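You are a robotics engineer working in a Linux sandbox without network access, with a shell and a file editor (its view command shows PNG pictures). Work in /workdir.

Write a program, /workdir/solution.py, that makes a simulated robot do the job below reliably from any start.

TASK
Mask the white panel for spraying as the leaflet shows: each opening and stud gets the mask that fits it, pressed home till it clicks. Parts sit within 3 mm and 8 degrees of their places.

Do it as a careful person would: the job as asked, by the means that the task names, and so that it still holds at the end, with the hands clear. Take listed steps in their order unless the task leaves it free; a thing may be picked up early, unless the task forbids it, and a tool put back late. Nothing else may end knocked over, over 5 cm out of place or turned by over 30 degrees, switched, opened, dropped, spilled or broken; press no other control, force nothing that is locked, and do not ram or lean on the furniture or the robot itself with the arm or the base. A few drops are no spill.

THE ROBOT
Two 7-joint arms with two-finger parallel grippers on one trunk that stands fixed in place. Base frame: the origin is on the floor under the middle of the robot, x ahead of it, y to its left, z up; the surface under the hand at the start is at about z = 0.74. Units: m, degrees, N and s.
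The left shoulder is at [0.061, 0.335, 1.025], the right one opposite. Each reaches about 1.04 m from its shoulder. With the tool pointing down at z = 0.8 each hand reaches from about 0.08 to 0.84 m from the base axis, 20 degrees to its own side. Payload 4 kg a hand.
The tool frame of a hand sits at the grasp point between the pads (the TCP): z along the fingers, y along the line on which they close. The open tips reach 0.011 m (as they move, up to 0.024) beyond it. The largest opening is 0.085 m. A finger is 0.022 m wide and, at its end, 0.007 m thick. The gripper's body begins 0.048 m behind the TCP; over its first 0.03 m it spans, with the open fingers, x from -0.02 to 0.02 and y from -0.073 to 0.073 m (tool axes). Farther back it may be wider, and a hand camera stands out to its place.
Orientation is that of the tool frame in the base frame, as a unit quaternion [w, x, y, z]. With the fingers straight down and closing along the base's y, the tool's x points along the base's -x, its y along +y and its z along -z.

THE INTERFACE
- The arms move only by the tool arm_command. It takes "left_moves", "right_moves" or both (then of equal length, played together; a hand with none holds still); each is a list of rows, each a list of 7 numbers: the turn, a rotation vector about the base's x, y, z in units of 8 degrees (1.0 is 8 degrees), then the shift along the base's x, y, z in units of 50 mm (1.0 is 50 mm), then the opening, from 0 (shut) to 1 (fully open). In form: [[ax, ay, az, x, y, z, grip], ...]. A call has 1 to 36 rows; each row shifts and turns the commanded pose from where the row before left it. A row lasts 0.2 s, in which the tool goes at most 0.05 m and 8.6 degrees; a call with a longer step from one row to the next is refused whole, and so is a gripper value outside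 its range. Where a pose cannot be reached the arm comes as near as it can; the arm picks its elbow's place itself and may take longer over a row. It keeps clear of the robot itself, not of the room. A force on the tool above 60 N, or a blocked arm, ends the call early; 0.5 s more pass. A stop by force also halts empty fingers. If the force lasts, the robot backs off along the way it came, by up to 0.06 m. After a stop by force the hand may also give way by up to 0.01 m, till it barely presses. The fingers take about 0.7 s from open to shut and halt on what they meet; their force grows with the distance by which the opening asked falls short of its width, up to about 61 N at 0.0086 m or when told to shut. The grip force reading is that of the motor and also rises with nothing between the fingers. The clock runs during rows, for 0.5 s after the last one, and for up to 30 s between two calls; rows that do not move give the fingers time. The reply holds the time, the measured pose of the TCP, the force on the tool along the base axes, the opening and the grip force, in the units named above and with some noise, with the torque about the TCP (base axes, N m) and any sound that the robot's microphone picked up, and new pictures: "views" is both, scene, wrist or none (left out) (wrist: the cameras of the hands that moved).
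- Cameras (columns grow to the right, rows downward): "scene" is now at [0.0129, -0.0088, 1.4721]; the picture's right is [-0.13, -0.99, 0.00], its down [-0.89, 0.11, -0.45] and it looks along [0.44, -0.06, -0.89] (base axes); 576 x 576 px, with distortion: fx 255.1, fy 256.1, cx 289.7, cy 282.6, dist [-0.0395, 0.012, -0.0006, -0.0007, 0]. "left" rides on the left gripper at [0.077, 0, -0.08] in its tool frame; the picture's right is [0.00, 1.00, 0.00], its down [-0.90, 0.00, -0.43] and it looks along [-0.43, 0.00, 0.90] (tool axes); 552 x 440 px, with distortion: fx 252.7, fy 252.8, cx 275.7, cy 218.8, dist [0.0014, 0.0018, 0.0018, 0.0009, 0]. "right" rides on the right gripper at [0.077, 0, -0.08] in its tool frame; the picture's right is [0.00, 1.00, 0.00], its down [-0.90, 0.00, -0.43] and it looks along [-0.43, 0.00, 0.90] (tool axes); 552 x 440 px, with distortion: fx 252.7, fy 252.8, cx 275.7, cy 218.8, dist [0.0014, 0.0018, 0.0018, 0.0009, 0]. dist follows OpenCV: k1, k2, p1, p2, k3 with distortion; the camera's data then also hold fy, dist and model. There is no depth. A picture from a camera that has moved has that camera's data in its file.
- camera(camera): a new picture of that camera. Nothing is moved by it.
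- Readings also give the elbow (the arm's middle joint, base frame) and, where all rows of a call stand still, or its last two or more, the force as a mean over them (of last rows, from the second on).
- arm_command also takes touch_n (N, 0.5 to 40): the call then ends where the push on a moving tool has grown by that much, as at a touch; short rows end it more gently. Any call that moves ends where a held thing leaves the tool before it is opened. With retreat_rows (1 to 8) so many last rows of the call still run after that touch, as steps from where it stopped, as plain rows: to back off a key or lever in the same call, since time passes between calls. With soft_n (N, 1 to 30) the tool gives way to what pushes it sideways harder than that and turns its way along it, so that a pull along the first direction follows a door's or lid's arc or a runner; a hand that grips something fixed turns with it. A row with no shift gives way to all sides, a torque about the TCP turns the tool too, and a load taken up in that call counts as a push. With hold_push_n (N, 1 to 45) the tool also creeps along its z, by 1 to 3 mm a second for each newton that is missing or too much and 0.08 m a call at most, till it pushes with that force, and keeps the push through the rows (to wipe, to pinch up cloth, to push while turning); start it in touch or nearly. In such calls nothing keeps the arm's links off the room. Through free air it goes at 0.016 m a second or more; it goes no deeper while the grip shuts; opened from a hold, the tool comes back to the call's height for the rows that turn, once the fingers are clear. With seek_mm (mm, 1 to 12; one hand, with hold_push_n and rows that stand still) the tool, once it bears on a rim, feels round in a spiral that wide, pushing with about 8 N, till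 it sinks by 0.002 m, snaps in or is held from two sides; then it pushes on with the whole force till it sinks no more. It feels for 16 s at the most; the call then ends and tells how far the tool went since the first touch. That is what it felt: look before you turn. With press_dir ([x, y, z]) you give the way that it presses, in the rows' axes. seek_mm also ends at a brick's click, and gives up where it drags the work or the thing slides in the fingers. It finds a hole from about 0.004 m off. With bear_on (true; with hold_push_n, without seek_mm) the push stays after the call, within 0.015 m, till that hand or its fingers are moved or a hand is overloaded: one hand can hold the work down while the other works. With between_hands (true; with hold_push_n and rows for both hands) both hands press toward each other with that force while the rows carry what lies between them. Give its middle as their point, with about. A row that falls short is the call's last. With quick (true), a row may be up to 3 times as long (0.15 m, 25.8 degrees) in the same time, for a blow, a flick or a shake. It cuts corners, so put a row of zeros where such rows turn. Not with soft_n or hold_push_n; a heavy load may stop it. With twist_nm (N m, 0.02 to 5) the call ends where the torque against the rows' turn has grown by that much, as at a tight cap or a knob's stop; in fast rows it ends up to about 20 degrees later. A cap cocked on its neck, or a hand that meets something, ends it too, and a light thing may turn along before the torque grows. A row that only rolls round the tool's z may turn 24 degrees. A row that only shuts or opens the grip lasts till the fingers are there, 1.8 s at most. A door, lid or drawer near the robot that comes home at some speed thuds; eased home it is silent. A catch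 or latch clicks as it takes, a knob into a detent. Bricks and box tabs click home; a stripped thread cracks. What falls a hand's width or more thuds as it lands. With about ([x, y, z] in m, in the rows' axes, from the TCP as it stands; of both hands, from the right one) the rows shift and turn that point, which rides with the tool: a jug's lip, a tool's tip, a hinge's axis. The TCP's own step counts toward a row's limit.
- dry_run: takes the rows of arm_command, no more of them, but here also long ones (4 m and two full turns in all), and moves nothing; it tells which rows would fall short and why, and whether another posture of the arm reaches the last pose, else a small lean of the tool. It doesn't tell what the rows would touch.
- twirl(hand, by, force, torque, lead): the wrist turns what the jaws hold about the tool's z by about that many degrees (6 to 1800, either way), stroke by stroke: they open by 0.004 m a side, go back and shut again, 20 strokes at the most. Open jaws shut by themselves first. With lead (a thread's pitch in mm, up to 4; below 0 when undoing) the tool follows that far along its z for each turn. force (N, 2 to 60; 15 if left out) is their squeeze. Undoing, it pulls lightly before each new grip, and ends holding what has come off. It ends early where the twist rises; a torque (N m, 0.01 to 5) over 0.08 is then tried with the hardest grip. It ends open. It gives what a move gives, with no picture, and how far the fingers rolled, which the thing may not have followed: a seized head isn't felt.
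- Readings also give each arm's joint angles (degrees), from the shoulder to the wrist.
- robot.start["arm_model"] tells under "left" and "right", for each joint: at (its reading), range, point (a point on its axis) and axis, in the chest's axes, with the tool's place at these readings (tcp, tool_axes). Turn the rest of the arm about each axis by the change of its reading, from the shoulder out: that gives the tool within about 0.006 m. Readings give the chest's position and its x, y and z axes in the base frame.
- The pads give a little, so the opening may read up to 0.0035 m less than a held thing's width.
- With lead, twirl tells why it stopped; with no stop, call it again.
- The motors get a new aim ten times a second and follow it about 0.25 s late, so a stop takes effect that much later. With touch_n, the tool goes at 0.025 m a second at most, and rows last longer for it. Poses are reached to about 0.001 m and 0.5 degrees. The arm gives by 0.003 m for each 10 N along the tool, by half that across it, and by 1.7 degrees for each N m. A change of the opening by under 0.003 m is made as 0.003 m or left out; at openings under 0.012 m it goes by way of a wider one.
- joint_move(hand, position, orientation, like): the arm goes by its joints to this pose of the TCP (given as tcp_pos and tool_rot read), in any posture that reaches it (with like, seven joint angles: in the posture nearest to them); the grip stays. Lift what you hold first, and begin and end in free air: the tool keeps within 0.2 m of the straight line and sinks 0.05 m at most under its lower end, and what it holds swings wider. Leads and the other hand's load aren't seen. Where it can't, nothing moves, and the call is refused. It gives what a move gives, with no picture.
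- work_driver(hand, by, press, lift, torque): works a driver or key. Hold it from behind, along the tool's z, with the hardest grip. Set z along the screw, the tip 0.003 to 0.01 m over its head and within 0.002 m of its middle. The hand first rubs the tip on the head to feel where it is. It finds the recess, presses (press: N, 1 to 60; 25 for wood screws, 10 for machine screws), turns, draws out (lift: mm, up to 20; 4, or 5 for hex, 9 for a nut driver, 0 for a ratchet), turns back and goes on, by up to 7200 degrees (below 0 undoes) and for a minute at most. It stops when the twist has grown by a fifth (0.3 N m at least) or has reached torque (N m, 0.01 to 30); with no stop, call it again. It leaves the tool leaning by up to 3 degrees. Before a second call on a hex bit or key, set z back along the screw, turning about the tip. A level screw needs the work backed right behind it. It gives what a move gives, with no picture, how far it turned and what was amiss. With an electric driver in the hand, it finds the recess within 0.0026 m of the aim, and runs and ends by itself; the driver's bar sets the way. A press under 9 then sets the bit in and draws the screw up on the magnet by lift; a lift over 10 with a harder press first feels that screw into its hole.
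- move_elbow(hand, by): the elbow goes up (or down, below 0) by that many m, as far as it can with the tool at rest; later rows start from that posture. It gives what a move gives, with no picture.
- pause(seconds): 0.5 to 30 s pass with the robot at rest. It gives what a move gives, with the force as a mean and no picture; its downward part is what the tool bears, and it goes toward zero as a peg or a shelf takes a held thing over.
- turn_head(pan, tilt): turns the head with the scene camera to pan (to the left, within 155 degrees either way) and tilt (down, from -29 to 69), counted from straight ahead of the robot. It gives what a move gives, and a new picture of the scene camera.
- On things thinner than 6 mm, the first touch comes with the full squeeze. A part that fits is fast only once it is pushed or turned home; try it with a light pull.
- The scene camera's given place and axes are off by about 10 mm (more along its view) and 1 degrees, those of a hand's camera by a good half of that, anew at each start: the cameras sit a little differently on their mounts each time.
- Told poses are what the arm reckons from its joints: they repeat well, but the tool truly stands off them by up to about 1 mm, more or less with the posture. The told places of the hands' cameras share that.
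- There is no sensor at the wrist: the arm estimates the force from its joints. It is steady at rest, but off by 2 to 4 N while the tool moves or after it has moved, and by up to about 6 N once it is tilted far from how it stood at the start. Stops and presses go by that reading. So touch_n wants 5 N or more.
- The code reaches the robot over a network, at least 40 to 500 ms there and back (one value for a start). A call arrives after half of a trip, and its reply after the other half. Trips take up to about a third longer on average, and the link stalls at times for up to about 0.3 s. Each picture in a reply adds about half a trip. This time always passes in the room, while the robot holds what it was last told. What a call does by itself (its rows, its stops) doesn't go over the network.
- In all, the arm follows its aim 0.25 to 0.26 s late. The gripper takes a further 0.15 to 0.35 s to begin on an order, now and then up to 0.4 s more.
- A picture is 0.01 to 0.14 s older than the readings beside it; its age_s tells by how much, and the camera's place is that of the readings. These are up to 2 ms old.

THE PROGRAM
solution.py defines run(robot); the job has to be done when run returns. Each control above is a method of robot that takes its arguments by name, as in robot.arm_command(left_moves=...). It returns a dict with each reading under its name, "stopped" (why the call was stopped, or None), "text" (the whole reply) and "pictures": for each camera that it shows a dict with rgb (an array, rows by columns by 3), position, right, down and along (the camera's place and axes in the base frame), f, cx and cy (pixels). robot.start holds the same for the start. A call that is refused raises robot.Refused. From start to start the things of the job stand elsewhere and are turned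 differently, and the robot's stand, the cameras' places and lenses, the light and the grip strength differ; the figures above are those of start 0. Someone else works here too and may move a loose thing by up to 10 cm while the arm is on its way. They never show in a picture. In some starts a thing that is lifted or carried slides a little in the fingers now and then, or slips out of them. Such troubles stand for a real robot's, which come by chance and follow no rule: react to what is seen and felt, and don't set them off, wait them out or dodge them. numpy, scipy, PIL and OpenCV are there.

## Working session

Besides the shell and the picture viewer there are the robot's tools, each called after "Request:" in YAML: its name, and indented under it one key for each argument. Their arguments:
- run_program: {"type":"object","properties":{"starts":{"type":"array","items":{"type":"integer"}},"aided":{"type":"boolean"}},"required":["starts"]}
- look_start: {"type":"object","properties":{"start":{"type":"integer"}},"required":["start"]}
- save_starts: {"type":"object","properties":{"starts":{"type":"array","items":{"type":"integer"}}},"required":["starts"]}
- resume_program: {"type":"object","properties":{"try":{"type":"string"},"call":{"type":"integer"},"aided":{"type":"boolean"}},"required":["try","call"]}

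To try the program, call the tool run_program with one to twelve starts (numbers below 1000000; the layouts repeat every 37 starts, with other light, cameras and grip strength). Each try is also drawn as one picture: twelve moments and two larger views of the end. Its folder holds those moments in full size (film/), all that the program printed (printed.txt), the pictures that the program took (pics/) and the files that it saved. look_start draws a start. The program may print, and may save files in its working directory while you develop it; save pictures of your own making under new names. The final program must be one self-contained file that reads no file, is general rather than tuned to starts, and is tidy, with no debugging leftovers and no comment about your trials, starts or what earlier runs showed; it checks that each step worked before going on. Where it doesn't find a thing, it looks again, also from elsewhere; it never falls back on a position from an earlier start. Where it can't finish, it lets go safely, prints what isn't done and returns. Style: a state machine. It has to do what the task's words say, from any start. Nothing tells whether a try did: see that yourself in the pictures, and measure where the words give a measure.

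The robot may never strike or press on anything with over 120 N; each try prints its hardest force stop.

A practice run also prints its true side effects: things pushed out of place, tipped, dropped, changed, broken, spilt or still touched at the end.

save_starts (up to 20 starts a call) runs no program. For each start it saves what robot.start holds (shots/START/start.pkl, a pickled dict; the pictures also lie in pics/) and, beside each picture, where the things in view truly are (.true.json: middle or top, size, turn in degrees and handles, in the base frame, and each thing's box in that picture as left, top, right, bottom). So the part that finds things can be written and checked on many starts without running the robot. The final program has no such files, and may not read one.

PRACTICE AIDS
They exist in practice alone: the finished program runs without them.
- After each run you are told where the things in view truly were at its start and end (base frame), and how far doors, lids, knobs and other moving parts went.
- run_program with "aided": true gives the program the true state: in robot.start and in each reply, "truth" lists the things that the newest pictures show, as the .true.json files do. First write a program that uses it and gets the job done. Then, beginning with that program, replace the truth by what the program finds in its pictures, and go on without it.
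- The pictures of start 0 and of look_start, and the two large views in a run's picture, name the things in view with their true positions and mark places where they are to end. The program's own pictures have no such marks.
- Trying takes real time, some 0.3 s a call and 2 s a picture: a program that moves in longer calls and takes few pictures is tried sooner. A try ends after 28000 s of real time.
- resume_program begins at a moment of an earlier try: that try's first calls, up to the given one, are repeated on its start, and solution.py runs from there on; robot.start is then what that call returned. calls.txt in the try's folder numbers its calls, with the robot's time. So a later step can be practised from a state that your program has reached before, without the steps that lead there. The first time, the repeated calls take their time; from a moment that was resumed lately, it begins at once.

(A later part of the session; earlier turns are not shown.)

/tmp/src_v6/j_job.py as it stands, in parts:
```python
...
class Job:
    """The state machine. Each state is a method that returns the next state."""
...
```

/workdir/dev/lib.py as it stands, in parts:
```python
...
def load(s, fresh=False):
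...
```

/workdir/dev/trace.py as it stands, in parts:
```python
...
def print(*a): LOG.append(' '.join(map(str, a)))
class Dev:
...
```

```bash
cd /workdir && cat src/i_plan.py
```

```text
# ---------------------------------------------------------------- planning: grips, seatings, meetings, viewpoints

STANDOFF = 65 * MM
HOVER = 42 * MM
STEEPEST_SEATING = 36
ACROSS_THE_CHEST = 0.38
OFF_THE_MIDDLE, REACHING_PITCHES = 6 * MM, (0, 4, 8, 12)
MEETING_COST, SETTING_DOWN_COST = 1.0, 8.0
# The gap between a pad and the mask, the gap between a finger and other things (both in mm), and their cost.
MARGINS = ((4, 3, 0), (2.5, 2, 0.8), (1.5, 1, 2.5))

Pick = namedtuple('Pick', 'cost hand mask grip tool opening')
Shove = namedtuple('Shove', 'cost hand mask start end')
Seating = namedtuple('Seating', 'cost index place')
Meeting = namedtuple('Meeting', 'cost place grip tool')


class Grip:
    """A way to hold a mask: the tool's pose in the mask's frame, the width held, and the width to be passed.

    With sink, the tool goes that much deeper than this pose, into a pocket.
    """

    def __init__(self, tool, width, passage, cost, sink=0.0):
        self.tool, self.width, self.passage, self.cost, self.sink = tool, width, passage, cost, sink


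def extremes(local, margin):
    """The outermost points between the pads, grown by a margin; points are given from the middle of the tips."""
    between = (abs(local[..., 0]) < PAD_HALF_WIDTH + margin) & (local[..., 2] < margin)
    return np.where(between, local[..., 1], 1).min(-1), np.where(between, local[..., 1], -1).max(-1)


def axial_grip(kind, R, level, offset, depth, cost):
    """The grip in which a level of the mask's axis lies offset from the pads' middle and depth behind their tips."""
    local = (kind.outline - Z * level * MM) @ R + np.array([offset, 0, -depth]) * MM
    width, passage = (2 * extremes(local, margin)[1] for margin in (0, 3 * MM))
    return Grip(pose(R, Z * level * MM - R @ (offset * MM, 0, tip_depth(width) - depth * MM)), width, passage, cost)


@lru_cache(None)
def handle_grips(kind):
    """Grips from above the handle, with which a mask can be pressed home."""
    grips = []
    for twist, pitch, lowest in itertools.product(kind.twists, range(-30, 31, 10), (6.5, 9, 11.5, 14)):
        depth = (18 - lowest - 11 * abs(np.sin(np.radians(pitch)))) / np.cos(np.radians(pitch))
        cost = (pitch / 22) ** 2 + ((lowest - (10 if kind is CAP else 6.5)) / 7) ** 2 + twist / 200
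        if depth > 0:
            grips.append(axial_grip(kind, turn(Z, twist) @ turn(Y, pitch) @ FINGERS_DOWN, 18, 0, depth, cost))
    return grips


@lru_cache(None)
def foot_grips(kind):
    """Grips across the flange, or a cap's open end, that leave the handle to the other hand."""
    grips = []
    for twist, pitch, (depth, cost) in itertools.product(kind.twists, range(-180, 180, 10),
                                                         ((7.5, 0), (4.5, 0.2), (2.8, 1.2))):
        R = turn(Z, twist) @ turn(Y, pitch) @ FINGERS_DOWN
        if abs(pitch) >= 60:
            offset = 6.5 * np.sign(pitch) * (abs(pitch) < 170)
            grips.append(axial_grip(kind, R, 3.5 if kind is CAP else 1.5, offset, depth, cost))
    return grips


def pinches(mask):
    """Grips from above at any angle to the mask.

    The good ones meet it at two opposite spots well inside the pads; with the others the closing fingers turn it.
    """
    kind, grips = mask.kind, []
    tips = level_grid(np.arange(-10, 11, 2.5) * MM, [0], 0) + Z * np.arange(-10, 6, 1.5)[:, None] * MM
    tips = tips.reshape(-1, 3)
    around_middle = (abs(tips[:, 0]) < 6 * MM) & (tips[:, 2] > 1.5 * MM)
    for yaw, pitch, roll in itertools.product(range(0, 180, 10), range(-36, 37, 12), (0, -10, 10)):
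        R = mask.pose[:3, :3].T @ turn(Z, yaw) @ FINGERS_DOWN @ turn(Y, pitch) @ turn(X, roll)
        local = (kind.outline - kind.middle) @ R - tips[:, None]
        (low, high), (outer_low, outer_high), passed = (extremes(local, margin * MM) for margin in (-1.5, 1.5, 3))
        inside_pads = (low - outer_low < MM) & (outer_high - high < MM) & (high - low > 8 * MM)
        for i in np.nonzero(inside_pads | around_middle)[0]:
            width, centre = high[i] - low[i], (high[i] + low[i]) / 2
            cost = 5 + abs(tips[i, 0]) / (4 * MM) + width / 0.01 if around_middle[i] else np.inf
            if inside_pads[i]:
                inside = local[i, (abs(local[i, :, 0]) < PAD_HALF_WIDTH) & (local[i, :, 2] < 0)]
                a, b = (inside[abs(inside[:, 1] - side[i]) < 0.6 * MM][:, ::2] for side in (low, high))
                skew = np.linalg.norm(a[:, None] - b, axis=-1).min() / width
                if skew < 0.36:
                    bite = min(-a[:, 1].min(), -b[:, 1].min())
                    depth = min(-inside[half * (inside[:, 1] - centre) >= 0, 2].min() for half in (1, -1))
                    cost = 7 * skew + 2 * max(0, 1 - bite / (4 * MM)) + 8 * max(0, 1 - depth / (8 * MM))
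                    cost += abs(tips[i, 0]) / (12 * MM) + width / 0.04
            if np.isfinite(cost):
                passage = 2 * max(passed[1][i] - centre, centre - passed[0][i])
                tool = pose(R, kind.middle + R @ (tips[i] + (0, centre, -tip_depth(width))))
                grips += [Grip(tool @ pose(turn(Z, half)), width, passage, cost) for half in (0, 180)]
    return grips


def scoops(mask, bench):
    """Grips along the trough on a mask that lies sunk in it.

    Near one of its ends only one finger fits in. The hand is then rolled, so that this one backs the handle or
    levers it up by the nose, while the other comes along the rim. Pitching the hand adds to its reach.
    """
    body, length, grips = bench.sunk(mask), mask.kind.top, []
    if body is None:
        return []
    x, y = body[:2, 3]
    width = min(length, np.ptp(mask.kind.outline @ body[1, :3]))
    roll, y = (14 * np.sign(y), y) if abs(y) > OFF_THE_MIDDLE else (0, y / 2)
    for pitch, half in itertools.product(REACHING_PITCHES, (0, 180)):
        tips = pose(turn(Y, -pitch) @ turn(X, roll) @ turn(Z, half) @ FINGERS_DOWN, (x / 4, y, -4.5 * MM))
        sink = (12 + pitch / 4) * MM
        tool = inverse(mask.pose) @ bench.rim @ backed(tips, tip_depth(width) + sink)
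        grips.append(Grip(tool, width, length + 2 * MM, 2 + pitch / 5, sink))
    return grips


def shoves(mask, bench, hand):
    """Ways for the shut fingers to shove a mask that lies awkwardly in the trough to where it is best scooped up.

    That is the middle for a cap; a plug should lie lengthwise with room for a finger behind its handle.
    """
    body, options = bench.sunk(mask), []
    if body is None:
        return []
    (x, y, _), heading = body[:3, 3], body[:3, 2]
    if mask.kind is CAP:
        way, goal, awkward = -np.sign(y), 0, abs(y) > OFF_THE_MIDDLE
    else:
        lengthwise = abs(heading[1]) > 0.75
        way, goal = -np.sign(heading[1] if lengthwise else y), 7.5 * MM
        x, awkward = x + 10 * MM * heading[0], not lengthwise or way * y < OFF_THE_MIDDLE / 2
    outline = carry(inverse(bench.rim) @ mask.pose, mask.kind.outline)
    behind, stop = (way * outline[:, 1]).min() - 3 * MM, goal - min(mask.kind.top, np.ptp(outline[:, 1])) / 2
    for pitch, yaw in itertools.product(REACHING_PITCHES if awkward else (), (90, -90)):
        R = turn(Y, -pitch) @ turn(X, -15 * way) @ turn(Z, yaw) @ FINGERS_DOWN
        edge = R @ (np.sign(R[1, 0] * way) * PAD_HALF_WIDTH, 0, tip_depth(0))
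        start, end = (bench.rim @ pose(R, (np.clip(x, -5 * MM, 5 * MM), way * along, 5 * MM) - edge)
                      for along in (behind, stop))
        strain = sum(map(hand.strain, (backed(start, STANDOFF), start, end)))
        options.append(Shove(pitch / 4 + strain, hand, mask, start, end))
    return options


def sighting_pose(target, direction, distance, side, aim=6):
    """The tool pose whose camera sees the target from a direction, with the camera on one side of the hand."""
    R = axes(-unit(direction), side) @ turn(Y, aim)
    return pose(R, target + distance * unit(direction) - R @ CAMERA_SEAT)


def first_good(options, good):
    """The cheapest of the options that passes a costly test; each begins with its cost."""
    finite = sorted((option for option in options if np.isfinite(option[0])), key=lambda option: option[0])
    return next(filter(good, finite), None)


def clears(relief, T, opening, margin, backs=(0,)):
    """Whether a hand keeps margin mm from the relief, at T and drawn back from there by so many mm."""
    fingers, body = hand_skin(opening)
    return all(relief.room(carry(backed(T, back * MM), fingers), margin) > 1.2 * MM
               and relief.room(carry(backed(T, back * MM), body), margin + 4) > 3 * MM for back in backs)


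class Planner:
    """Chooses poses for one kind of mask, with the bench as it stands."""

    def __init__(self, rig, kind):
        self.rig, self.bench, self.kind = rig, rig.bench, kind
        self.seatings, self.sequels = {}, {}

    def seating(self, hand, held):
        """The best free place for a mask that sits at this pose in the hand."""
        tool = inverse(held)
        fingers = carry(tool, hand_skin(0.012)[0])
        if angle(tool[:3, 2], -Z) > STEEPEST_SEATING or not 3.5 * MM < fingers[:, 2].min() < 18 * MM:
            return None
        width = np.ptp(carry(held, self.kind.pieces[-1])[:, 1])
        options = []
        for index, roll in itertools.product(self.bench.free_places(self.kind), self.kind.rolls):
            place = self.bench.place(self.kind, index) @ roll
            T = place @ tool
            awkward = angle(T[:3, 0] * (1, 1, 0), turn(Z, 35 * hand.side) @ -X) / 120
            options.append(Seating(hand.strain(T) + hand.strain(shifted(T, 0.055 * Z)) + awkward, index, place))
        return first_good(options, lambda way: clears(self.bench.relief(), way.place @ tool, width + RELEASE, 2))

    def seating_with(self, hand, grip):
        if (hand, grip) not in self.seatings:
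            self.seatings[hand, grip] = self.seating(hand, inverse(grip.tool))
        return self.seatings[hand, grip]

    @staticmethod
    def fit_together(relative, width, grip, least=2.2 * MM):
        """Whether a taker at this pose in the giver's frame can come, and the giver can go, without their touching."""
        wide = grip.passage + RELEASE
        for giver_back, giver_opening, taker_back, taker_opening in (
                (0, width, 0, grip.width), (0, width, 0, wide), (0, width + RELEASE, 0, grip.width),
                (0, width, 0.02, wide), (0.015, width + RELEASE, 0, grip.width)):
            T, boxes = shifted(backed(relative, taker_back), Z * giver_back), hand_boxes(giver_opening)
            fingers, body = hand_skin(taker_opening)
            if box_distance(carry(T, fingers), boxes) < least or box_distance(carry(T, body), boxes) < 3 * least:
                return False
        return True

    def meeting(self, giver, held, width):
        """Where the other hand best takes a mask over by its handle."""
        kind, taker = self.kind, self.rig.other(giver)
        if angle(held[:3, 2], -Z) < 55 or abs(held[1, 2]) > 0.3:
            return None
        options = [(grip.cost + self.seating_with(taker, grip).cost, grip, roll @ grip.tool)
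                   for grip in handle_grips(kind) if self.seating_with(taker, grip)
                   for roll in kind.rolls[::6 if kind.round else 1]]
        best = None
        for cost, grip, tool in sorted(options, key=lambda option: option[0]):
            if best and best.cost < cost + 0.3:
                break
            if self.fit_together(held @ tool, width, grip):
                found = self.meeting_place(giver, inverse(held), tool)
                if found and (best is None or cost + found[0] < best.cost):
                    best = Meeting(cost + found[0], found[1], grip, tool)
        return best

    def meeting_place(self, giver, giving, taking):
        """A pose for the mask, low over the bench, at which both hands can hold it."""
        taker = self.rig.other(giver)
        between = unit(giving[:3, 2] - taking[:3, 2])
        down = giving[:3, 2] + taking[:3, 2] - 0.05 * giving[:3, 0]
        own = axes(between, down)
        options = []
        for yaw, lean, height in itertools.product((0, -25, 25), (0, -25, 25), (0.1, 0.14, 0.19)):
            R = turn(Z, yaw) @ turn(Y, lean) @ axes(-giver.side * Y, -Z) @ own.T
            place = pose(R, self.bench.point(-0.1, 0, height))
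            strain = giver.strain(place @ giving) + taker.strain(place @ taking)
            options.append((strain + (abs(yaw) + abs(lean)) / 100 + (height - 0.1) * 8, place))
        skin = np.vstack(hand_skin(0.04))[::3]

        def clear(option):
            return all(self.bench.headroom(carry(option[1] @ T, skin)) > 0
                       and np.isfinite(hand.strain(backed(option[1] @ T, STANDOFF)))
                       for hand, T in ((giver, giving), (taker, taking)))

        return first_good(options, clear)

    def sequel(self, hand, grip):
        """The cost of getting a mask to its place once it is held like this."""
        if (hand, grip) not in self.sequels:
            if grip in handle_grips(self.kind):
                way, extra = self.seating_with(hand, grip), 0
            else:
                way, extra = self.meeting(hand, inverse(grip.tool), grip.width), MEETING_COST
            self.sequels[hand, grip] = way.cost + extra if way else SETTING_DOWN_COST
        return self.sequels[hand, grip]

    def opening_for(self, mask, grip, tool):
        """The widest opening with which the fingers fit in around a mask, after its cost."""
        relief = self.bench.relief([mask])
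        swept = level_grid(np.linspace(-9, 9, 5) * MM, np.linspace(-0.5, 0.5, 9) * grip.width, tip_depth(grip.width))
        if relief.room(carry(tool, swept), 0) > 0 and clears(relief, tool, grip.width, 0):
            for beside, margin, cost in MARGINS:
                opening = grip.passage + 2 * beside * MM
                if opening <= FULL_OPENING and clears(relief, tool, opening, margin, (0, 12, 30, 65)):
                    return cost, opening
        return np.inf, None

    def pick(self, masks, failures, only_to_move=False):
        """The cheapest way to take up one of the masks, for its place or only to move it elsewhere."""
        best = Pick(SETTING_DOWN_COST + 12 * only_to_move, *[None] * 5)
        for mask in masks:
            for cost, hand, grip, tool in self.reachable(mask, failures, only_to_move):
                if cost >= best.cost:
                    break
                if cost + self.sequels.get((hand, grip), 0) < best.cost:
                    tightness, opening = self.opening_for(mask, grip, tool)
                    cost += tightness
                    if cost < best.cost:
                        cost += hand.strain(tool) + hand.strain(backed(tool, STANDOFF))
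                    if cost < best.cost and not only_to_move:
                        cost += self.sequel(hand, grip)
                    if cost < best.cost:
                        best = Pick(cost, hand, mask, grip, tool, opening)
        return best if best.hand else None

    def shove(self, masks):
        """The cheapest way to shove one of the masks along the trough, if any is in need of that."""
        options = [way for mask in masks for hand in self.rig.hands for way in shoves(mask, self.bench, hand)]
        return first_good(options, lambda way: all(clears(self.bench.relief([way.mask]), T, 0, 2, (0, 30))
                                                   for T in (way.start, way.end)))

    def reachable(self, mask, failures, only_to_move):
        """Grips on a mask that are worth a closer look, the cheapest first; those like failed ones cost more."""
        kind = mask.kind
        if only_to_move:
            grips, frames = pinches(mask) + scoops(mask, self.bench), mask.pose[None]
        else:
            grips = handle_grips(kind) + foot_grips(kind)
            frames = kind.squared(mask.pose, np.cross(Z, mask.axis)) @ np.array(kind.rolls)
        tools = frames[:, None] @ np.array([grip.tool for grip in grips]).reshape(-1, 4, 4)
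        leans = np.degrees(np.arccos(np.clip(-tools[..., 2, 2], -1, 1)))
        costs = np.array([grip.cost for grip in grips]) + (leans / 30) ** 2 + 3 * abs(tools[..., 2, 1])
        corners = np.array([finger_corners(grip.passage + 3 * MM) for grip in grips]).reshape(-1, 16, 3)
        corners = corners @ tools[..., :3, :3].swapaxes(-1, -2) + tools[..., None, :3, 3]
        free = (leans < 47) & (corners[..., 2] > self.bench.relief([mask]).at(corners)).all(-1)
        options = []
        for hand in self.rig.hands:
            stretch = np.linalg.norm(tools[..., :3, 3] - WRIST_TO_TCP * tools[..., :3, 2] - hand.shoulder, axis=-1)
            total = costs + max(0, -hand.side * mask.middle[1] - 0.05) / 0.08
            for failed in failures:
                if failed.hand is hand and norm(failed.mask.middle - mask.middle) < 0.02:
                    total = total + 2 * (np.einsum('...ij,ij', tools[..., :3, :3], failed.tool[:3, :3]) > 2.85)
            within = free & (stretch < LONGEST_REACH) & (hand.side * mask.middle[1] > -0.22)
            options += [(total[i, j], hand, grips[j], tools[i, j]) for i, j in np.argwhere(within)]
        return sorted(options, key=lambda option: option[0])

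    def backdrop(self, eye, target):
        """How much things of the mask's own colour stand behind it, as seen from the eye."""
        half = (self.kind.boxes[..., :2].max() + 4 * MM) / norm(target - eye)
        return sum(max(0, 1 - np.radians(angle(thing.middle - eye, target - eye))
                       / (half + thing.kind.radius / norm(thing.middle - eye)))
                   for thing in self.bench.things() if thing.kind.colour == self.kind.colour)

    def watching_pose(self, seater, tool, target, earlier):
        """Where the other hand's camera sees a mask that hovers at the target, unlike from the earlier eyes."""
        hand = self.rig.other(seater)
        options = []
        stands = itertools.product(range(-15, 121, 15), (22, 30, 38, 48), (0.17, 0.21, 0.26))
        for azimuth, elevation, distance in stands:
            direction = turn(Z, -azimuth * hand.side) @ turn(Y, elevation) @ -X
            askew = abs(min(angle(direction * (1, 1, 0), sign * tool[:3, 1]) for sign in (1, -1)) - 25)
            askew += 4 * max(0, askew - 25) * (self.kind is not CAP or direction @ tool[:3, 0] > 0)
            cost = abs(elevation - 26) / 15 + (distance - 0.17) / 0.06 + askew / 40
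            cost += 5 * self.backdrop(target + distance * direction, target)
            cost += 3 * sum(angle(direction, eye - target) < 20 for eye in earlier)
            for roll in (0, -45, 45, -90, 90):
                T = sighting_pose(target, direction, distance, turn(direction, roll) @ Z)
                across = max(0, -hand.side * hand.stretch(T)[1] - ACROSS_THE_CHEST) / 0.05
                options.append((cost + abs(roll) / 150 + across + hand.strain(T), T, direction))
        skin, boxes = hand.skin(), hand_boxes(seater.opening)

        def good(option):
            _, T, direction = option
            return (self.bench.headroom(carry(T, skin)) > 0
                    and all(self.rig.apart(hand, T, seater, shifted(tool, -Z * drop)) > 0.035 for drop in (0, 0.05))
                    and np.isinf(first_hit(carry(inverse(tool), target), (direction @ tool[:3, :3])[None], boxes)[0]))

        best = first_good(options, good)


def survey_pose(bench, hand, target, eye, yaw):
    """The easiest pose from which a hand's camera looks at the target about as from the eye."""
    back, skin = unit((hand.shoulder - target) * (1, 1, 0)), hand.skin()
    options = []
    for pull, twist, aim in itertools.product((0, 0.04, 0.08, 0.12, 0.17, 0.23), (0, 15, -15, 30, -30), (6, 17, -6)):
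        side = turn(Z, (yaw + twist) * hand.side) @ -X
        T = sighting_pose(target, eye + pull * back - target, norm(eye - target), side, aim)
        options.append((hand.strain(T) + pull / 0.05 + abs(twist) / 30 + abs(aim - 6) / 19, T))
    best = first_good(options, lambda option: bench.headroom(carry(option[1], skin)) > 0)
    return best[1] if best else hand.park


def resting_place(bench, hand):
    """The tool pose for putting the held mask on a bare spot of the table that both hands reach."""
    relief, held = bench.relief(), hand.load.pose
    spots = carry(bench.foot, level_grid(np.arange(-0.16, -0.1, 0.01), np.arange(-0.2, 0.21, 0.01), 0))
    spots = spots.reshape(-1, 3)
    crowding = sum(relief.at(spots, widen) > TABLE_Z + MM for widen in (22, 30, 40))
    costs = 2 * crowding + np.linalg.norm(spots - bench.point(-0.125, 0), axis=1) * 4 + abs(spots[:, 1]) * 4
    fingers, outline = hand_skin(hand.opening)[0], carry(held, hand.load.kind.outline)
    options = []
    for pitch, yaw in itertools.product(range(-45, 46, 5), range(0, 360, 30)):
        R = turn(Z, yaw) @ FINGERS_DOWN @ turn(Y, pitch)
        axis = R @ held[:3, 2]
        lowest = (outline @ R[2]).min()
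        fall = max(0, lowest - (fingers @ R[2]).min() + 1.5 * MM)
        unsteady = angle(axis, Z) / 20 if hand.load.kind.stands_firmly else 4 * abs(axis[2])
        cost = unsteady + abs(pitch) / 60 + fall / (3 * MM) + 0.5 * abs(axis[1])
        for i in np.argsort(costs)[:12:3]:
            T = pose(R, spots[i] - (R @ hand.load.middle) * (1, 1, 0) + Z * (fall - lowest))
            options.append((cost + costs[i] + hand.strain(T), T))
    best = first_good(options, lambda option: clears(relief, shifted(option[1], MM * Z), hand.opening + RELEASE, 3))


def pressing_pose(rig, mask, index):
    """A hand, and the pose in which its shut finger tips bear on the top of a mask that is home."""
    top, relief = carry(rig.bench.place(mask.kind, index), Z * mask.kind.top), rig.bench.relief([mask])
    options = []
    for hand, yaw, pitch in itertools.product(rig.hands, range(0, 360, 15), range(-30, 31, 10)):
        R = turn(Z, yaw) @ FINGERS_DOWN @ turn(Y, pitch)
        T = pose(R, top - R @ (np.sign(pitch) * PAD_HALF_WIDTH, 0, tip_depth(0)))
        options.append((hand.strain(T) + hand.strain(shifted(T, 30 * MM * Z)) + (pitch / 15) ** 2, hand, T))
    best = first_good(options, lambda option: clears(relief, shifted(option[2], 2 * MM * Z), 0, 2))
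    if best is None:
        raise Setback('the %s is out of reach' % mask.kind.name)
    return best[1:]
```

```bash
cd /workdir && cat runs/064_start498/printed.txt | head -5; python - <<'E'
import json,glob
import numpy as np, cv2
for n in ['079_left','093_left','096_left','116_left','117_right']:
    j=json.load(open('runs/064_start498/pics/%s.json'%n)); print(n,{k:v for k,v in j.items() if k in('position','along','time')})
ims=[cv2.imread('runs/064_start498/pics/%s.png'%n) for n in ['093_left','096_left','116_left','119_left']]
cv2.imwrite('/tmp/m.png',np.vstack([np.hstack(ims[:2]),np.hstack(ims[2:])]))
E
ls runs/064_start498/film
```

```text
hand over: stopped in row 24 (left hand): the held thing left the tool; the commanded pose is now the measured one
choose: no slot mask in sight
choose: no slot mask in sight
choose: no slot mask in sight
choose: no slot mask in sight
079_left {'position': [0.42, -0.0237, 0.8927], 'along': [0.7028, 0.4278, -0.5684]}
093_left {'position': [0.4201, -0.0236, 0.8929], 'along': [0.7028, 0.4279, -0.5683]}
096_left {'position': [0.613, 0.2738, 0.9297], 'along': [-0.0308, -0.187, -0.9819]}
116_left {'position': [0.3524, 0.2826, 1.1282], 'along': [0.689, 0.0024, -0.7248]}
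117_right {'position': [0.3501, -0.0527, 1.1294], 'along': [0.6875, -0.0618, -0.7235]}
00_0s.png
01_56s.png
02_99s.png
03_171s.png
04_241s.png
05_336s.png
06_470s.png
07_659s.png
08_871s.png
09_1074s.png
10_1262s.png
11_1446s.png
```

View /tmp/m.png

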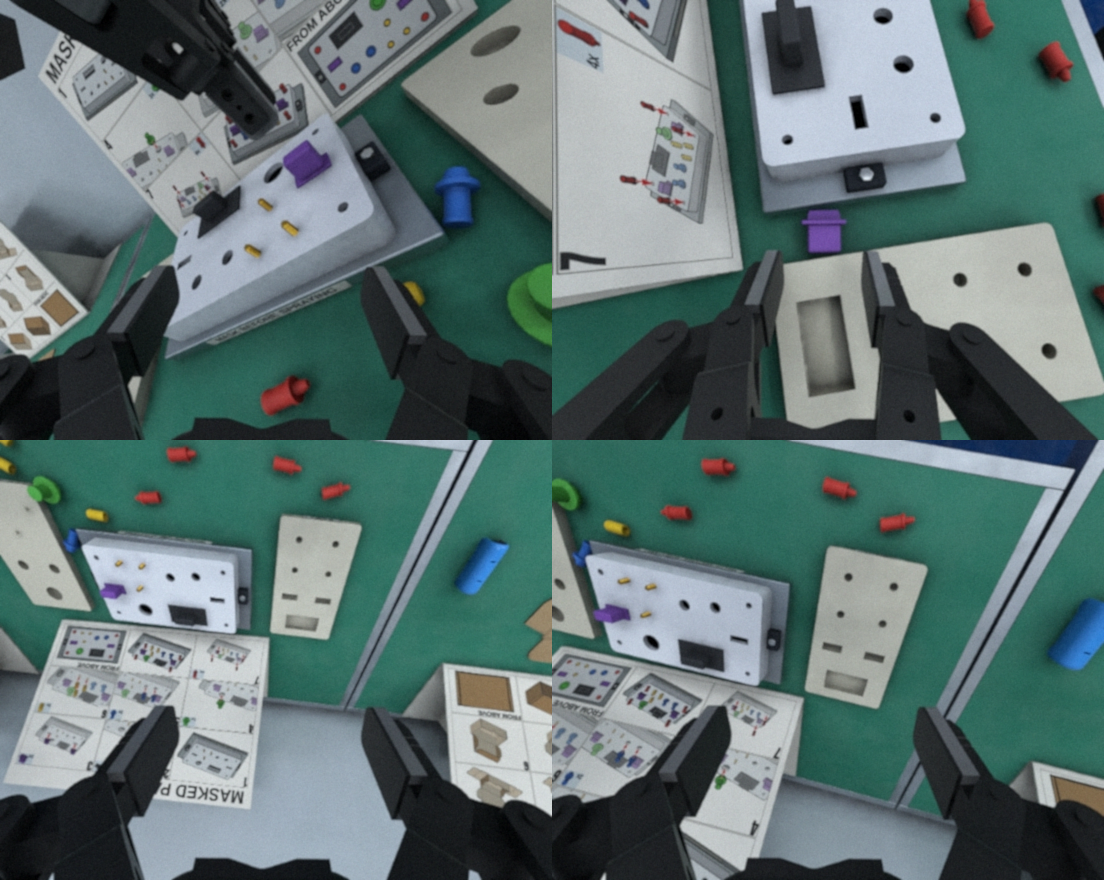

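```bash
cd /workdir && cat dev/trace.py dev/build.sh; cat dev/ed.py; sed -n 140,260p runs/064_start498/calls.txt | tr '\n' ';'; python - <<'E'
import cv2, numpy as np
ims=[cv2.imread('/workdir/runs/064_start498/film/%s.png'%n) for n in ['03_171s','04_241s','05_336s','06_470s']]
print(ims[0].shape)
cv2.imwrite('/tmp/m2.png',np.vstack([np.hstack(ims[:2]),np.hstack(ims[2:])]))
E
```

```text
# ================= DEV TRACE =================
import time, pickle
np.set_printoptions(precision=1, suppress=True, linewidth=200)
NAME = {'window mask': 0, 'slot mask': 1, 'large masking plug': 2, 'medium masking plug': 3, 'masking cap': 4, 'small masking plug': 5}
JOINTS = []
LOG = []
import builtins
def print(*a): LOG.append(' '.join(map(str, a)))
class Dev:
    t = 0; truth = []; n = 0; calls = 0; job = None; pics = 0; state = ''
def dev_wrap(robot):
    for nm in ('arm_command', 'camera', 'joint_move', 'move_elbow'):
        def mk(f, nm):
            def g(**k):
                r = f(**k); Dev.calls += 1
                Dev.t = r.get('time', Dev.t)
                if r.get('truth'): Dev.truth = r['truth']['things'] if isinstance(r['truth'], dict) else r['truth']
                if 'left_tcp_pos' in r: JOINTS.append((Dev.calls, Dev.state, {k: r[k] for k in r if k.startswith(('left_', 'right_'))}))
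                if nm == 'joint_move': print('    JOINT_MOVE', k['hand'])
                if r.get('stopped'): print('    stopped:', str(r['stopped'])[:150])
                for l in r['text'].splitlines():
                    if l.startswith('heard') and 'snap' not in l: print('    ', l[:100])
                    elif nm == 'arm_command' and not l.startswith(('left_', 'right_', 'time', 'chest', 'head', 'heard', 'stopped', 'left joints', 'right joints', 'stops so')) and l.strip() and not r.get('stopped'): print('    text:', l[:160])
                return r
            return g
        setattr(Dev, nm, staticmethod(mk(getattr(robot, nm), nm)))
    Dev.start = robot.start; Dev.Refused = robot.Refused
    return Dev
def rel(p): return (carry(inverse(Dev.job.bench.foot), p) / MM).round().astype(int)
def terr(m):
    c = [o for o in Dev.truth if NAME.get(o['name']) == [k.name for k in KINDS].index(m.kind.name)]
    if not c: return ''
    o = min(c, key=lambda o: norm(m.middle - o['centre']))
    return 'terr %s %.0f' % ((m.middle - o['centre']) / MM, angle(m.axis, Z) - o['tilt'])
def dev_zoom(v, centre, half, s):
    u = np.round(v.project(centre) - half).astype(int)
    im = cv2.warpAffine(v.rgb[..., ::-1].copy(), np.array([[s, 0, (0.5 - u[0]) * s - 0.5], [0, s, (0.5 - u[1]) * s - 0.5]], float), (240, 240), flags=cv2.INTER_CUBIC)
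    return im, u
TILES = []
def dev_overlay(m, S, tag):
    for s in S:
        half = max(8, int(s.scale * (m.kind.radius + 0.012))); z = 240 / half / 2
        im, u = dev_zoom(s.view, m.middle, half, z)
        for p in m.kind.pieces:
            uv = (s.view.project(carry(m.pose, p)) - u + 0.5) * z - 0.5
            cv2.polylines(im, [cv2.convexHull(np.round(uv * 8).astype(np.int32))], True, (255, 255, 255), 1, cv2.LINE_AA, 3)
        pts, _ = crossings(s.share, grown(s.known, -1))
        for q in ((pts + s.corner - u + 0.5) * z - 0.5): cv2.circle(im, tuple(np.round(q).astype(int)), 0, (255, 255, 0), -1)
        cv2.putText(im, '%d %s %.2f' % (Dev.calls, tag, m.score), (2, 12), 0, 0.45, (0, 0, 255))
        TILES.append(im)
def dev_flush():
    for k in range(0, len(TILES), 35):
        t = TILES[k:k + 35]; t = t + [np.zeros((240, 240, 3), np.uint8)] * (-len(t) % 7)
        cv2.imwrite('fits%d.png' % (k // 35), np.vstack([np.hstack(t[i:i + 7]) for i in range(0, len(t), 7)]))
    pickle.dump(JOINTS, open('joints.pkl', 'wb'))
    pickle.dump(RECORDS, open('records.pkl', 'wb'))
RECORDS = []
def dump_view(v): return dict(rgb=v.rgb, told=v.told, focal=v.focal, centre=v.centre, dist=v.dist, tool=v.tool, grippers=v.grippers, hand=v.hand.name, mount=v.hand.mount_error, white=v.hand.white, local=v.local, doubt=v.doubt)
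def dump_bench(b): return dict(panel=b.panel, leaflet=b.leaflets[-1], loose=[(KINDS.index(m.kind), m.pose, m.flat) for m in b.loose], seated=[(KINDS.index(k), i, m.pose) for (k, i), m in b.seated.items()], clutter=b.clutter)
_read = Hand.read
def hread(self, reply):
    _read(self, reply); self.force = np.array(reply[self.name + '_contact_force'])
Hand.read = hread
_look = Rig.look
def look(self, hand):
    v = _look(self, hand); Dev.views.append(v); return v
Rig.look = look
_align = align
def align(kind, T, sightings, floor=None, weights=LOOSE, reaches=(4, 4, 3, 2, 1.5, 1, 0.7, 0.5, 0.5)):
    m = _align(kind, T, sightings, floor, weights, reaches)
    if Dev.state not in ('locate', 'survey') and len(reaches) == 9:
        g = Mask(kind, T)
        if Dev.state != 'inspect' or m.score < 0.7:
            print('    fit %.2f d %s %.1fdeg %s' % (m.score, (m.middle - g.middle) / MM, angle(m.axis, g.axis), terr(m))); dev_overlay(m, sightings, Dev.state)
    return m
_bending = Hand.bending
def bending(self, goal):
    if goal[1] == 35: print('    UNFLIP', self.name, self.joints.round())
    return _bending(self, goal)
Hand.bending = bending
_holl = hollowness
def hollowness(cap, S):
    e = _holl(cap, S)
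    if Dev.state not in ('locate', 'survey'): print('    hollow %.2f' % e)
    return e
_reg = Bench.register
def reg(self, view, held=()):
    n = _reg(self, view, held)
    if Dev.state in ('pick', 'seat'): print('    reg %d %s' % (n, small_step(view.local) / MM))
    return n
Bench.register = reg
_press = Rig.press_down
def press_down(self, hand, home, rim, dab=False):
    log = []; g = self.push; f0 = hand.force
    def push(h, F, *a, **k):
        g(h, F, *a, **k); r = self.clicked; f = h.force - f0; d = (h.pose - home)[:3, 3] / MM
        log.append('%s%d:%.1f[%.1f,%.1f] %.0f(%.0f,%.0f) o%.1f%s' % ('S' * bool(k), F, d[2], d[0], d[1], f[2], f[0], f[1], h.opening / MM, '*' * r)); return r
    self.push = push
    try: r = _press(self, hand, home, rim, dab)
    finally: del self.push
    print('    press', ' | '.join(log))
    return r
Rig.press_down = press_down
def traced(name):
    f = getattr(Job, name)
    def g(self):
        Dev.state = name; Dev.job = self; Dev.views = []
        c = self.carrier
        rec = dict(state=name, call=Dev.calls, move=self.only_to_move, bench=self.bench.panel is not None and dump_bench(self.bench), load=c and (c.name, KINDS.index(c.load.kind), c.load.pose.copy()))
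        if name == 'pick':
            p = self.chosen; R = p.grip.tool[:3, :3]; rec['mask'] = (KINDS.index(p.mask.kind), p.mask.pose.copy(), p.mask.flat)
            print('[%d %.0fs] PICK %s %s tilt %.0f %s cost %.1f lean %.0f pitch %.0f w %.0f gap %.1f%s' % (Dev.calls, Dev.t, p.mask.kind.colour, rel(p.mask.middle), angle(p.mask.axis, Z), p.hand.name, p.cost, angle(p.tool[:3, 2], -Z), angle(R[:, 2], -Z), p.grip.width / MM, (p.opening - p.grip.passage) / 2 / MM, ' MOVE' * self.only_to_move), 'hollow %.2f' % p.mask.hollow if p.mask.kind is CAP else '')
        elif name == 'shove':
            p = self.chosen; print('[%d %.0fs] SHOVE %s %s axis %s lean %.0f cost %.1f by %s' % (Dev.calls, Dev.t, p.mask.kind.colour, rel(p.mask.middle), p.mask.axis, angle(p.start[:3, 2], -Z), p.cost, (p.end - p.start)[:3, 3] / MM))
        elif name not in ('choose', 'dispatch'):
            print('[%d %.0fs] %s' % (Dev.calls, Dev.t, name.upper()), '%s open %.1f pitch %.0f' % (c.name, c.opening / MM, angle(c.load.axis, -Z)) if c else '')
        try: r = f(self)
        finally:
            rec['views'] = [dump_view(v) for v in Dev.views]; rec['truth'] = Dev.truth
            if Dev.views: RECORDS.append(rec)
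        if name in ('locate', 'survey'): print('    found', ' '.join('%s%.2f' % (m.kind.colour[0], m.score) for m in self.bench.loose), 'panel', self.bench.panel[:2, 3] / MM)
        return r
    setattr(Job, name, g)
for st in State:
    if st is not State.DONE: traced(st.name.lower())
def run(robot):
    t0 = time.time()
    try: Job(dev_wrap(robot)).run()
    finally:
        dev_flush(); print('END calls %d sim %.0f real %.0f seated %d' % (Dev.calls, Dev.t, time.time() - t0, len(Dev.job.bench.seated)))
        open('log.txt', 'w').write('\n'.join(LOG) + '\n'); builtins.print('\n'.join(l for l in LOG if l.startswith(('not done', 'END'))))
#!/bin/bash
cd /workdir
if [ "$1" = final ]; then cat src/*.py > solution.py; else cat src/*.py dev/trace.py $1 > solution.py; fi
python3 -c "compile(open('solution.py').read(),'s','exec'); exec(open('solution.py').read())" && wc -l solution.py
def sub(f, a, b):
    f = '/workdir/src/' + [x for x in __import__('os').listdir('/workdir/src') if x.startswith(f)][0] if len(f) == 1 else f
    s = open(f).read(); assert s.count(a) == 1, (f, s.count(a), a); open(f, 'w').write(s.replace(a, b))
def between(f, a, b, new):
    """replaces from the start of a up to the start of b (or to the end)"""
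    f = '/workdir/src/' + [x for x in __import__('os').listdir('/workdir/src') if x.startswith(f)][0] if len(f) == 1 else f
    s = open(f).read(); assert s.count(a) == 1, (f, s.count(a), a); i = s.index(a); j = s.index(b, i + 1) if b else len(s)
    open(f, 'w').write(s[:i] + new + s[j:])
140 262.9 s camera;141 266.0 s arm_command;142 266.1 s camera;143 266.2 s camera;144 269.1 s arm_command;145 269.2 s camera;146 269.4 s camera;147 273.4 s arm_command;148 273.5 s camera;149 276.8 s arm_command;150 276.9 s camera;151 286.6 s arm_command;152 286.7 s camera;153 286.9 s camera;154 288.9 s arm_command;155 289.0 s camera;156 289.2 s camera;157 291.4 s arm_command;158 291.5 s camera;159 291.7 s camera;160 294.5 s arm_command;161 294.6 s camera;162 298.1 s arm_command;163 298.3 s camera;164 301.7 s arm_command;165 301.8 s camera;166 304.9 s arm_command;167 305.0 s camera;168 315.3 s arm_command;169 316.5 s arm_command;170 318.7 s arm_command;171 318.8 s camera;172 318.9 s camera;173 320.6 s arm_command;174 320.7 s camera;175 320.8 s camera;176 323.0 s move_elbow;177 325.0 s arm_command;178 325.1 s camera;179 325.2 s camera;180 328.3 s arm_command;181 328.4 s camera;182 328.5 s camera;183 331.4 s arm_command;184 331.5 s camera;185 331.6 s camera;186 335.7 s arm_command;187 335.8 s camera;188 339.0 s arm_command;189 339.1 s camera;190 348.7 s arm_command;191 348.8 s camera;192 348.9 s camera;193 351.0 s arm_command;194 351.0 s camera;195 351.2 s camera;196 353.5 s arm_command;197 353.5 s camera;198 353.7 s camera;199 356.7 s arm_command;200 356.8 s camera;201 360.3 s arm_command;202 360.4 s camera;203 363.9 s arm_command;204 363.9 s camera;205 367.0 s arm_command;206 367.1 s camera;207 377.0 s arm_command;208 378.2 s arm_command;209 380.6 s arm_command;210 380.7 s camera;211 380.8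 s camera;212 382.5 s arm_command;213 382.6 s camera;214 382.7 s camera;215 384.8 s arm_command;216 384.9 s camera;217 385.0 s camera;218 388.1 s arm_command;219 388.2 s camera;220 388.3 s camera;221 391.2 s arm_command;222 391.3 s camera;223 391.4 s camera;224 395.5 s arm_command;225 395.6 s camera;226 398.8 s arm_command;227 398.9 s camera;228 408.8 s arm_command;229 408.9 s camera;230 409.0 s camera;231 411.1 s arm_command;232 411.2 s camera;233 411.3 s camera;234 413.6 s arm_command;235 413.7 s camera;236 413.8 s camera;237 416.7 s arm_command;238 416.8 s camera;239 420.3 s arm_command;240 420.4 s camera;241 423.8 s arm_command;242 423.9 s camera;243 427.0 s arm_command;244 427.1 s camera;245 438.5 s arm_command;246 439.7 s arm_command;247 441.9 s arm_command;248 442.0 s camera;249 442.1 s camera;250 443.8 s arm_command;251 443.9 s camera;252 444.0 s camera;253 446.1 s arm_command;254 446.2 s camera;255 446.3 s camera;256 449.4 s arm_command;257 449.5 s camera;258 449.6 s camera;259 452.5 s arm_command;260 452.6 s camera;(400, 640, 3)
```

```bash
cd /workdir && cat > dev/early.py <<'E'


class Enough(BaseException): pass
_survey = Job.survey
def survey(self):
    if Dev.calls > 90: raise Enough()
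    return _survey(self)
Job.survey = survey
_choose = Job.choose
def choose(self):
    if len(self.bench.seated) >= 3: raise Enough()
    return _choose(self)
Job.choose = choose
_run = run
def run(robot):
    try: _run(robot)
    except Enough: pass
E
dev/build.sh dev/early.py; ls runs | tail -5; grep -l "JOINT_MOVE" runs/*/log.txt | wc -l;  ls runs/*/log.txt | wc -l; grep -B4 "UNFLIP" runs/0[4-6]*/log.txt | grep -E "UNFLIP|\] (HAND|SEAT|SET|PICK|SURV|RECOV)" | cut -c1-170 | tail -70
```

```text
2425 solution.py
064_start497
064_start498
064_start499
064_start500
064_start501
44
101
runs/051_start377/log.txt:    UNFLIP right [ 69. -21.  71. 123. -73. -21.  86.]
runs/051_start379/log.txt-[237 465s] PICK purple [-94  66   8] tilt 96 right cost 1.5 lean 24 pitch 73 w 31 gap 4.0 MOVE 
runs/051_start379/log.txt-[246 484s] SET_DOWN right open 30.2 pitch 73
runs/051_start379/log.txt:    UNFLIP left [ 84.  12. 119. 123. 168. -64.  -9.]
runs/051_start379/log.txt-[263 538s] HAND_OVER left open 29.5 pitch 100
runs/051_start379/log.txt-[272 557s] SEAT right open 11.2 pitch 0
runs/051_start379/log.txt:    UNFLIP left [  70.  -23.   70.  123. -128.   -6.  158.]
runs/052_start374/log.txt:    UNFLIP left [ -3.  -3.  17. 122.  91. -31. -74.]
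runs/052_start375/log.txt-[57 121s] PICK purple [137 322   7] tilt 96 left cost 1.7 lean 4 pitch 100 w 31 gap 4.0 
runs/052_start375/log.txt:    UNFLIP right [ -26.   -3.   -5.  121.  108.  -67. -111.]
runs/052_start377/log.txt:    UNFLIP left [ 64. -17.  70. 123.  18.  48. 172.]
runs/053_start372/log.txt-[60 133s] HAND_OVER left open 29.5 pitch 90
runs/053_start372/log.txt-[70 156s] SEAT right open 11.5 pitch 0
runs/053_start372/log.txt:    UNFLIP left [  78.  -31.   69.  123. -109.  -26.  175.]
runs/053_start377/log.txt:    UNFLIP left [ 64. -17.  70. 123.  18.  48. 172.]
runs/054_start380/log.txt-[80 167s] PICK purple [-156  206    8] tilt 96 left cost 3.5 lean 4 pitch 100 w 31 gap 2.5 
runs/054_start380/log.txt:    UNFLIP right [ -78.  -34. -113.  145.  159.   41.  113.]
runs/054_start380/log.txt-[398 819s] PICK red [-98  98   7] tilt 92 right cost 1.4 lean 2 pitch 90 w 14 gap 4.0 
runs/054_start380/log.txt:    UNFLIP right [ 43.  -8.  58. 123.  11. -10.  40.]
runs/054_start381/log.txt-[111 215s] PICK green [  45 -225   21] tilt 0 right cost 0.0 lean 0 pitch 0 w 17 gap 4.0 
runs/054_start381/log.txt:    UNFLIP right [ 68. -20.  70. 123.  -4.  -7.  67.]
runs/054_start381/log.txt-[179 347s] RECOVER right open 0.0 pitch 80
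runs/054_start381/log.txt:    UNFLIP right [ 66. -18.  70. 123.  12.  40.  53.]
runs/054_start381/log.txt-[353 675s] PICK red [-105  151    8] tilt 92 left cost 1.4 lean 2 pitch 90 w 14 gap 4.0 
runs/054_start381/log.txt:    UNFLIP right [ 32.  -6.  49. 122.  25. -11.  26.]
runs/054_start382/log.txt-[60 105s] PICK purple [-148  337    8] tilt 96 left cost 1.7 lean 4 pitch 100 w 31 gap 4.0 
runs/054_start382/log.txt:    UNFLIP right [  5.  -4.  25. 122.  83. -36. -23.]
runs/054_start382/log.txt-[84 168s] SEAT right open 11.2 pitch 2
runs/054_start382/log.txt:    UNFLIP left [ 62. -16.  69. 123. -39. -14.  94.]
runs/054_start382/log.txt-[311 574s] RECOVER 
runs/054_start382/log.txt-[314 579s] SURVEY 
runs/054_start382/log.txt:    UNFLIP left [-108.   14.  -99.  120.   12.   62.  173.]
runs/054_start383/log.txt-[111 223s] PICK green [-158  -98   17] tilt 0 right cost 0.0 lean 0 pitch 0 w 17 gap 4.0 
runs/054_start383/log.txt:    UNFLIP left [ 76. -29.  69. 123.  41.  -1.  32.]
runs/054_start384/log.txt-[79 171s] PICK purple [-130   98    8] tilt 96 left cost 1.7 lean 4 pitch 100 w 31 gap 4.0 
runs/054_start384/log.txt:    UNFLIP left [ 62. -16.  69. 123. -39. -14.  94.]
runs/054_start386/log.txt-[56 118s] RECOVER left open 32.0 pitch 20
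runs/054_start386/log.txt-[58 120s] SET_DOWN left open 32.0 pitch 20
runs/054_start386/log.txt-[62 132s] PICK black [-121   20   19] tilt 56 right cost 2.6 lean 4 pitch 60 w 63 gap 4.0 
runs/054_start386/log.txt:    UNFLIP left [145.   3. 172. 122. -46.  27.  62.]
runs/054_start387/log.txt-[151 295s] PICK green [-121 -150   17] tilt 0 right cost 0.0 lean 0 pitch 0 w 17 gap 4.0 
runs/054_start387/log.txt:    UNFLIP right [ 76. -29.  70. 123.  36.  -2.  36.]
runs/055_start385/log.txt-[79 152s] PICK purple [-56 296  12] tilt 115 left cost 1.0 lean 0 pitch 115 w 31 gap 4.0 MOVE 
runs/055_start385/log.txt:    UNFLIP left [ 27.  -6.  45. 122.  84. -34. -22.]
runs/055_start385/log.txt-[151 302s] PICK green [  49 -327   17] tilt 0 right cost 0.1 lean 0 pitch 0 w 17 gap 4.0 
runs/055_start385/log.txt-[160 323s] SEAT right open 15.1 pitch 1
runs/055_start385/log.txt:    UNFLIP left [ 84.  12. 119. 123. 169. -63.  -9.]
runs/055_start388/log.txt-[110 263s] PICK green [ -86 -334   17] tilt 0 right cost 0.0 lean 0 pitch 0 w 17 gap 4.0 
runs/055_start388/log.txt:    UNFLIP left [ 42.  -8.  57. 123.  11. -10.  41.]
runs/055_start389/log.txt-[143 285s] PICK green [ 133 -242   17] tilt 0 right cost 0.0 lean 0 pitch 0 w 17 gap 4.0 
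runs/055_start389/log.txt-[151 302s] SEAT right open 15.2 pitch 0
runs/055_start389/log.txt:    UNFLIP left [ 84.  12. 119. 123. 169. -64.  -9.]
runs/055_start390/log.txt-[80 154s] PICK purple [-186   87    8] tilt 96 left cost 1.7 lean 4 pitch 100 w 31 gap 4.0 
runs/055_start390/log.txt:    UNFLIP left [ 62. -16.  69. 123. -36. -13.  91.]
runs/055_start390/log.txt-[120 247s] PICK green [-153 -118   17] tilt 0 right cost 0.0 lean 0 pitch 0 w 17 gap 4.0 
runs/055_start390/log.txt:    UNFLIP left [ 74. -26.  70. 123.  69.  -4.   2.]
runs/055_start394/log.txt-[81 176s] PICK purple [-29 304   8] tilt 96 left cost 5.2 lean 36 pitch 60 w 31 gap 2.5 
runs/055_start394/log.txt:    UNFLIP left [  65.   26.  115.  123.  135.  -99. -170.]
runs/055_start394/log.txt-[299 655s] PICK yellow [-126 -294    7] tilt 90 right cost 0.8 lean 0 pitch 90 w 26 gap 4.0 MOVE hollow 0.43
runs/055_start394/log.txt:    UNFLIP left [ 62. -16.  70. 123. -36. -13.  91.]
runs/056_start380/log.txt-[61 131s] SURVEY 
runs/056_start380/log.txt:    UNFLIP right [-107.   15.  -98.  120.    9.   62.  174.]
runs/056_start383/log.txt-[61 111s] SURVEY 
runs/056_start383/log.txt:    UNFLIP right [-107.   15.  -99.  120.   10.   62.  174.]
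runs/056_start386/log.txt-[31 67s] SURVEY 
runs/056_start386/log.txt:    UNFLIP left [  59.   99.  147.  134.   52. -118.  175.]
runs/056_start386/log.txt-[130 290s] SURVEY 
runs/056_start386/log.txt:    UNFLIP left [  45.   73.  135.  134.   41. -118.  175.]
runs/061_start477/log.txt:    UNFLIP left [  46.   -9.   60.  123.    9.   62. -170.]
runs/062_start477/log.txt:    UNFLIP left [  46.   -9.   60.  123.    9.   62. -170.]
```

Request:
run_program:
  starts: [498]
  aided: false

```text
start 498: the program ran to its end; ended at 231 s after 118 calls; force stops 0; side effects: none; picture: runs/065_start498/film.png
truly, at the start (base frame, m): window mask middle [0.501, 0.425, 0.755], turned -27.0 degrees; slot mask middle [0.392, 0.404, 0.748], turned -135.0 degrees; slot mask middle [0.609, 0.251, 0.748], turned 172.0 degrees; large masking plug middle [0.454, -0.05, 0.757], turned 85.0 degrees; medium masking plug middle [0.441, -0.223, 0.749], turned 74.0 degrees; medium masking plug middle [0.52, -0.047, 0.749], turned -136.0 degrees; masking cap middle [0.4, -0.081, 0.746], turned 44.0 degrees; masking cap middle [0.48, 0.005, 0.746], turned -94.0 degrees; masking cap middle [0.43, -0.1, 0.746], turned -116.0 degrees; small masking plug middle [0.398, 0.144, 0.747], turned -82.0 degrees; small masking plug middle [0.416, 0.336, 0.747], turned -71.0 degrees; small masking plug middle [0.449, 0.087, 0.747], turned 98.0 degrees; small masking plug middle [0.397, 0.273, 0.747], turned -95.0 degrees; sample cover middle [0.485, 0.56, 0.755], turned 0.0 degrees; retaining ring middle [0.49, -0.31, 0.748], turned 90.0 degrees
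truly, at the end (base frame, m): window mask middle [0.611, 0.13, 0.79], turned -90.0 degrees; slot mask middle [0.575, 0.018, 0.79], turned -90.0 degrees; slot mask middle [0.575, 0.182, 0.79], turned -90.0 degrees; large masking plug middle [0.454, -0.05, 0.757], turned 85.0 degrees; medium masking plug middle [0.441, -0.223, 0.749], turned 74.0 degrees; medium masking plug middle [0.52, -0.047, 0.749], turned -136.0 degrees; masking cap middle [0.4, -0.081, 0.746], turned 44.0 degrees; masking cap middle [0.48, 0.005, 0.746], turned -94.0 degrees; masking cap middle [0.43, -0.1, 0.746], turned -116.0 degrees; small masking plug middle [0.398, 0.144, 0.747], turned -82.0 degrees; small masking plug middle [0.416, 0.336, 0.747], turned -71.0 degrees; small masking plug middle [0.449, 0.087, 0.747], turned 98.0 degrees; small masking plug middle [0.397, 0.273, 0.747], turned -95.0 degrees; leaflet middle [0.775, 0.062, 0.873], turned -88.0 degrees; sample cover middle [0.485, 0.56, 0.755], turned 0.0 degrees; brown mailer right inner wall middle [0.365, 0.643, 0.741], turned to 0.0 degrees (shut 90.0, open 0.0)
truly, parts that move: brown mailer right inner wall turns from 90 (shut) to 0 (open) degrees: 0 at the start, 0 to 0 on the way, 0 at the end
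END calls 118 sim 231 real 192 seated 3
```

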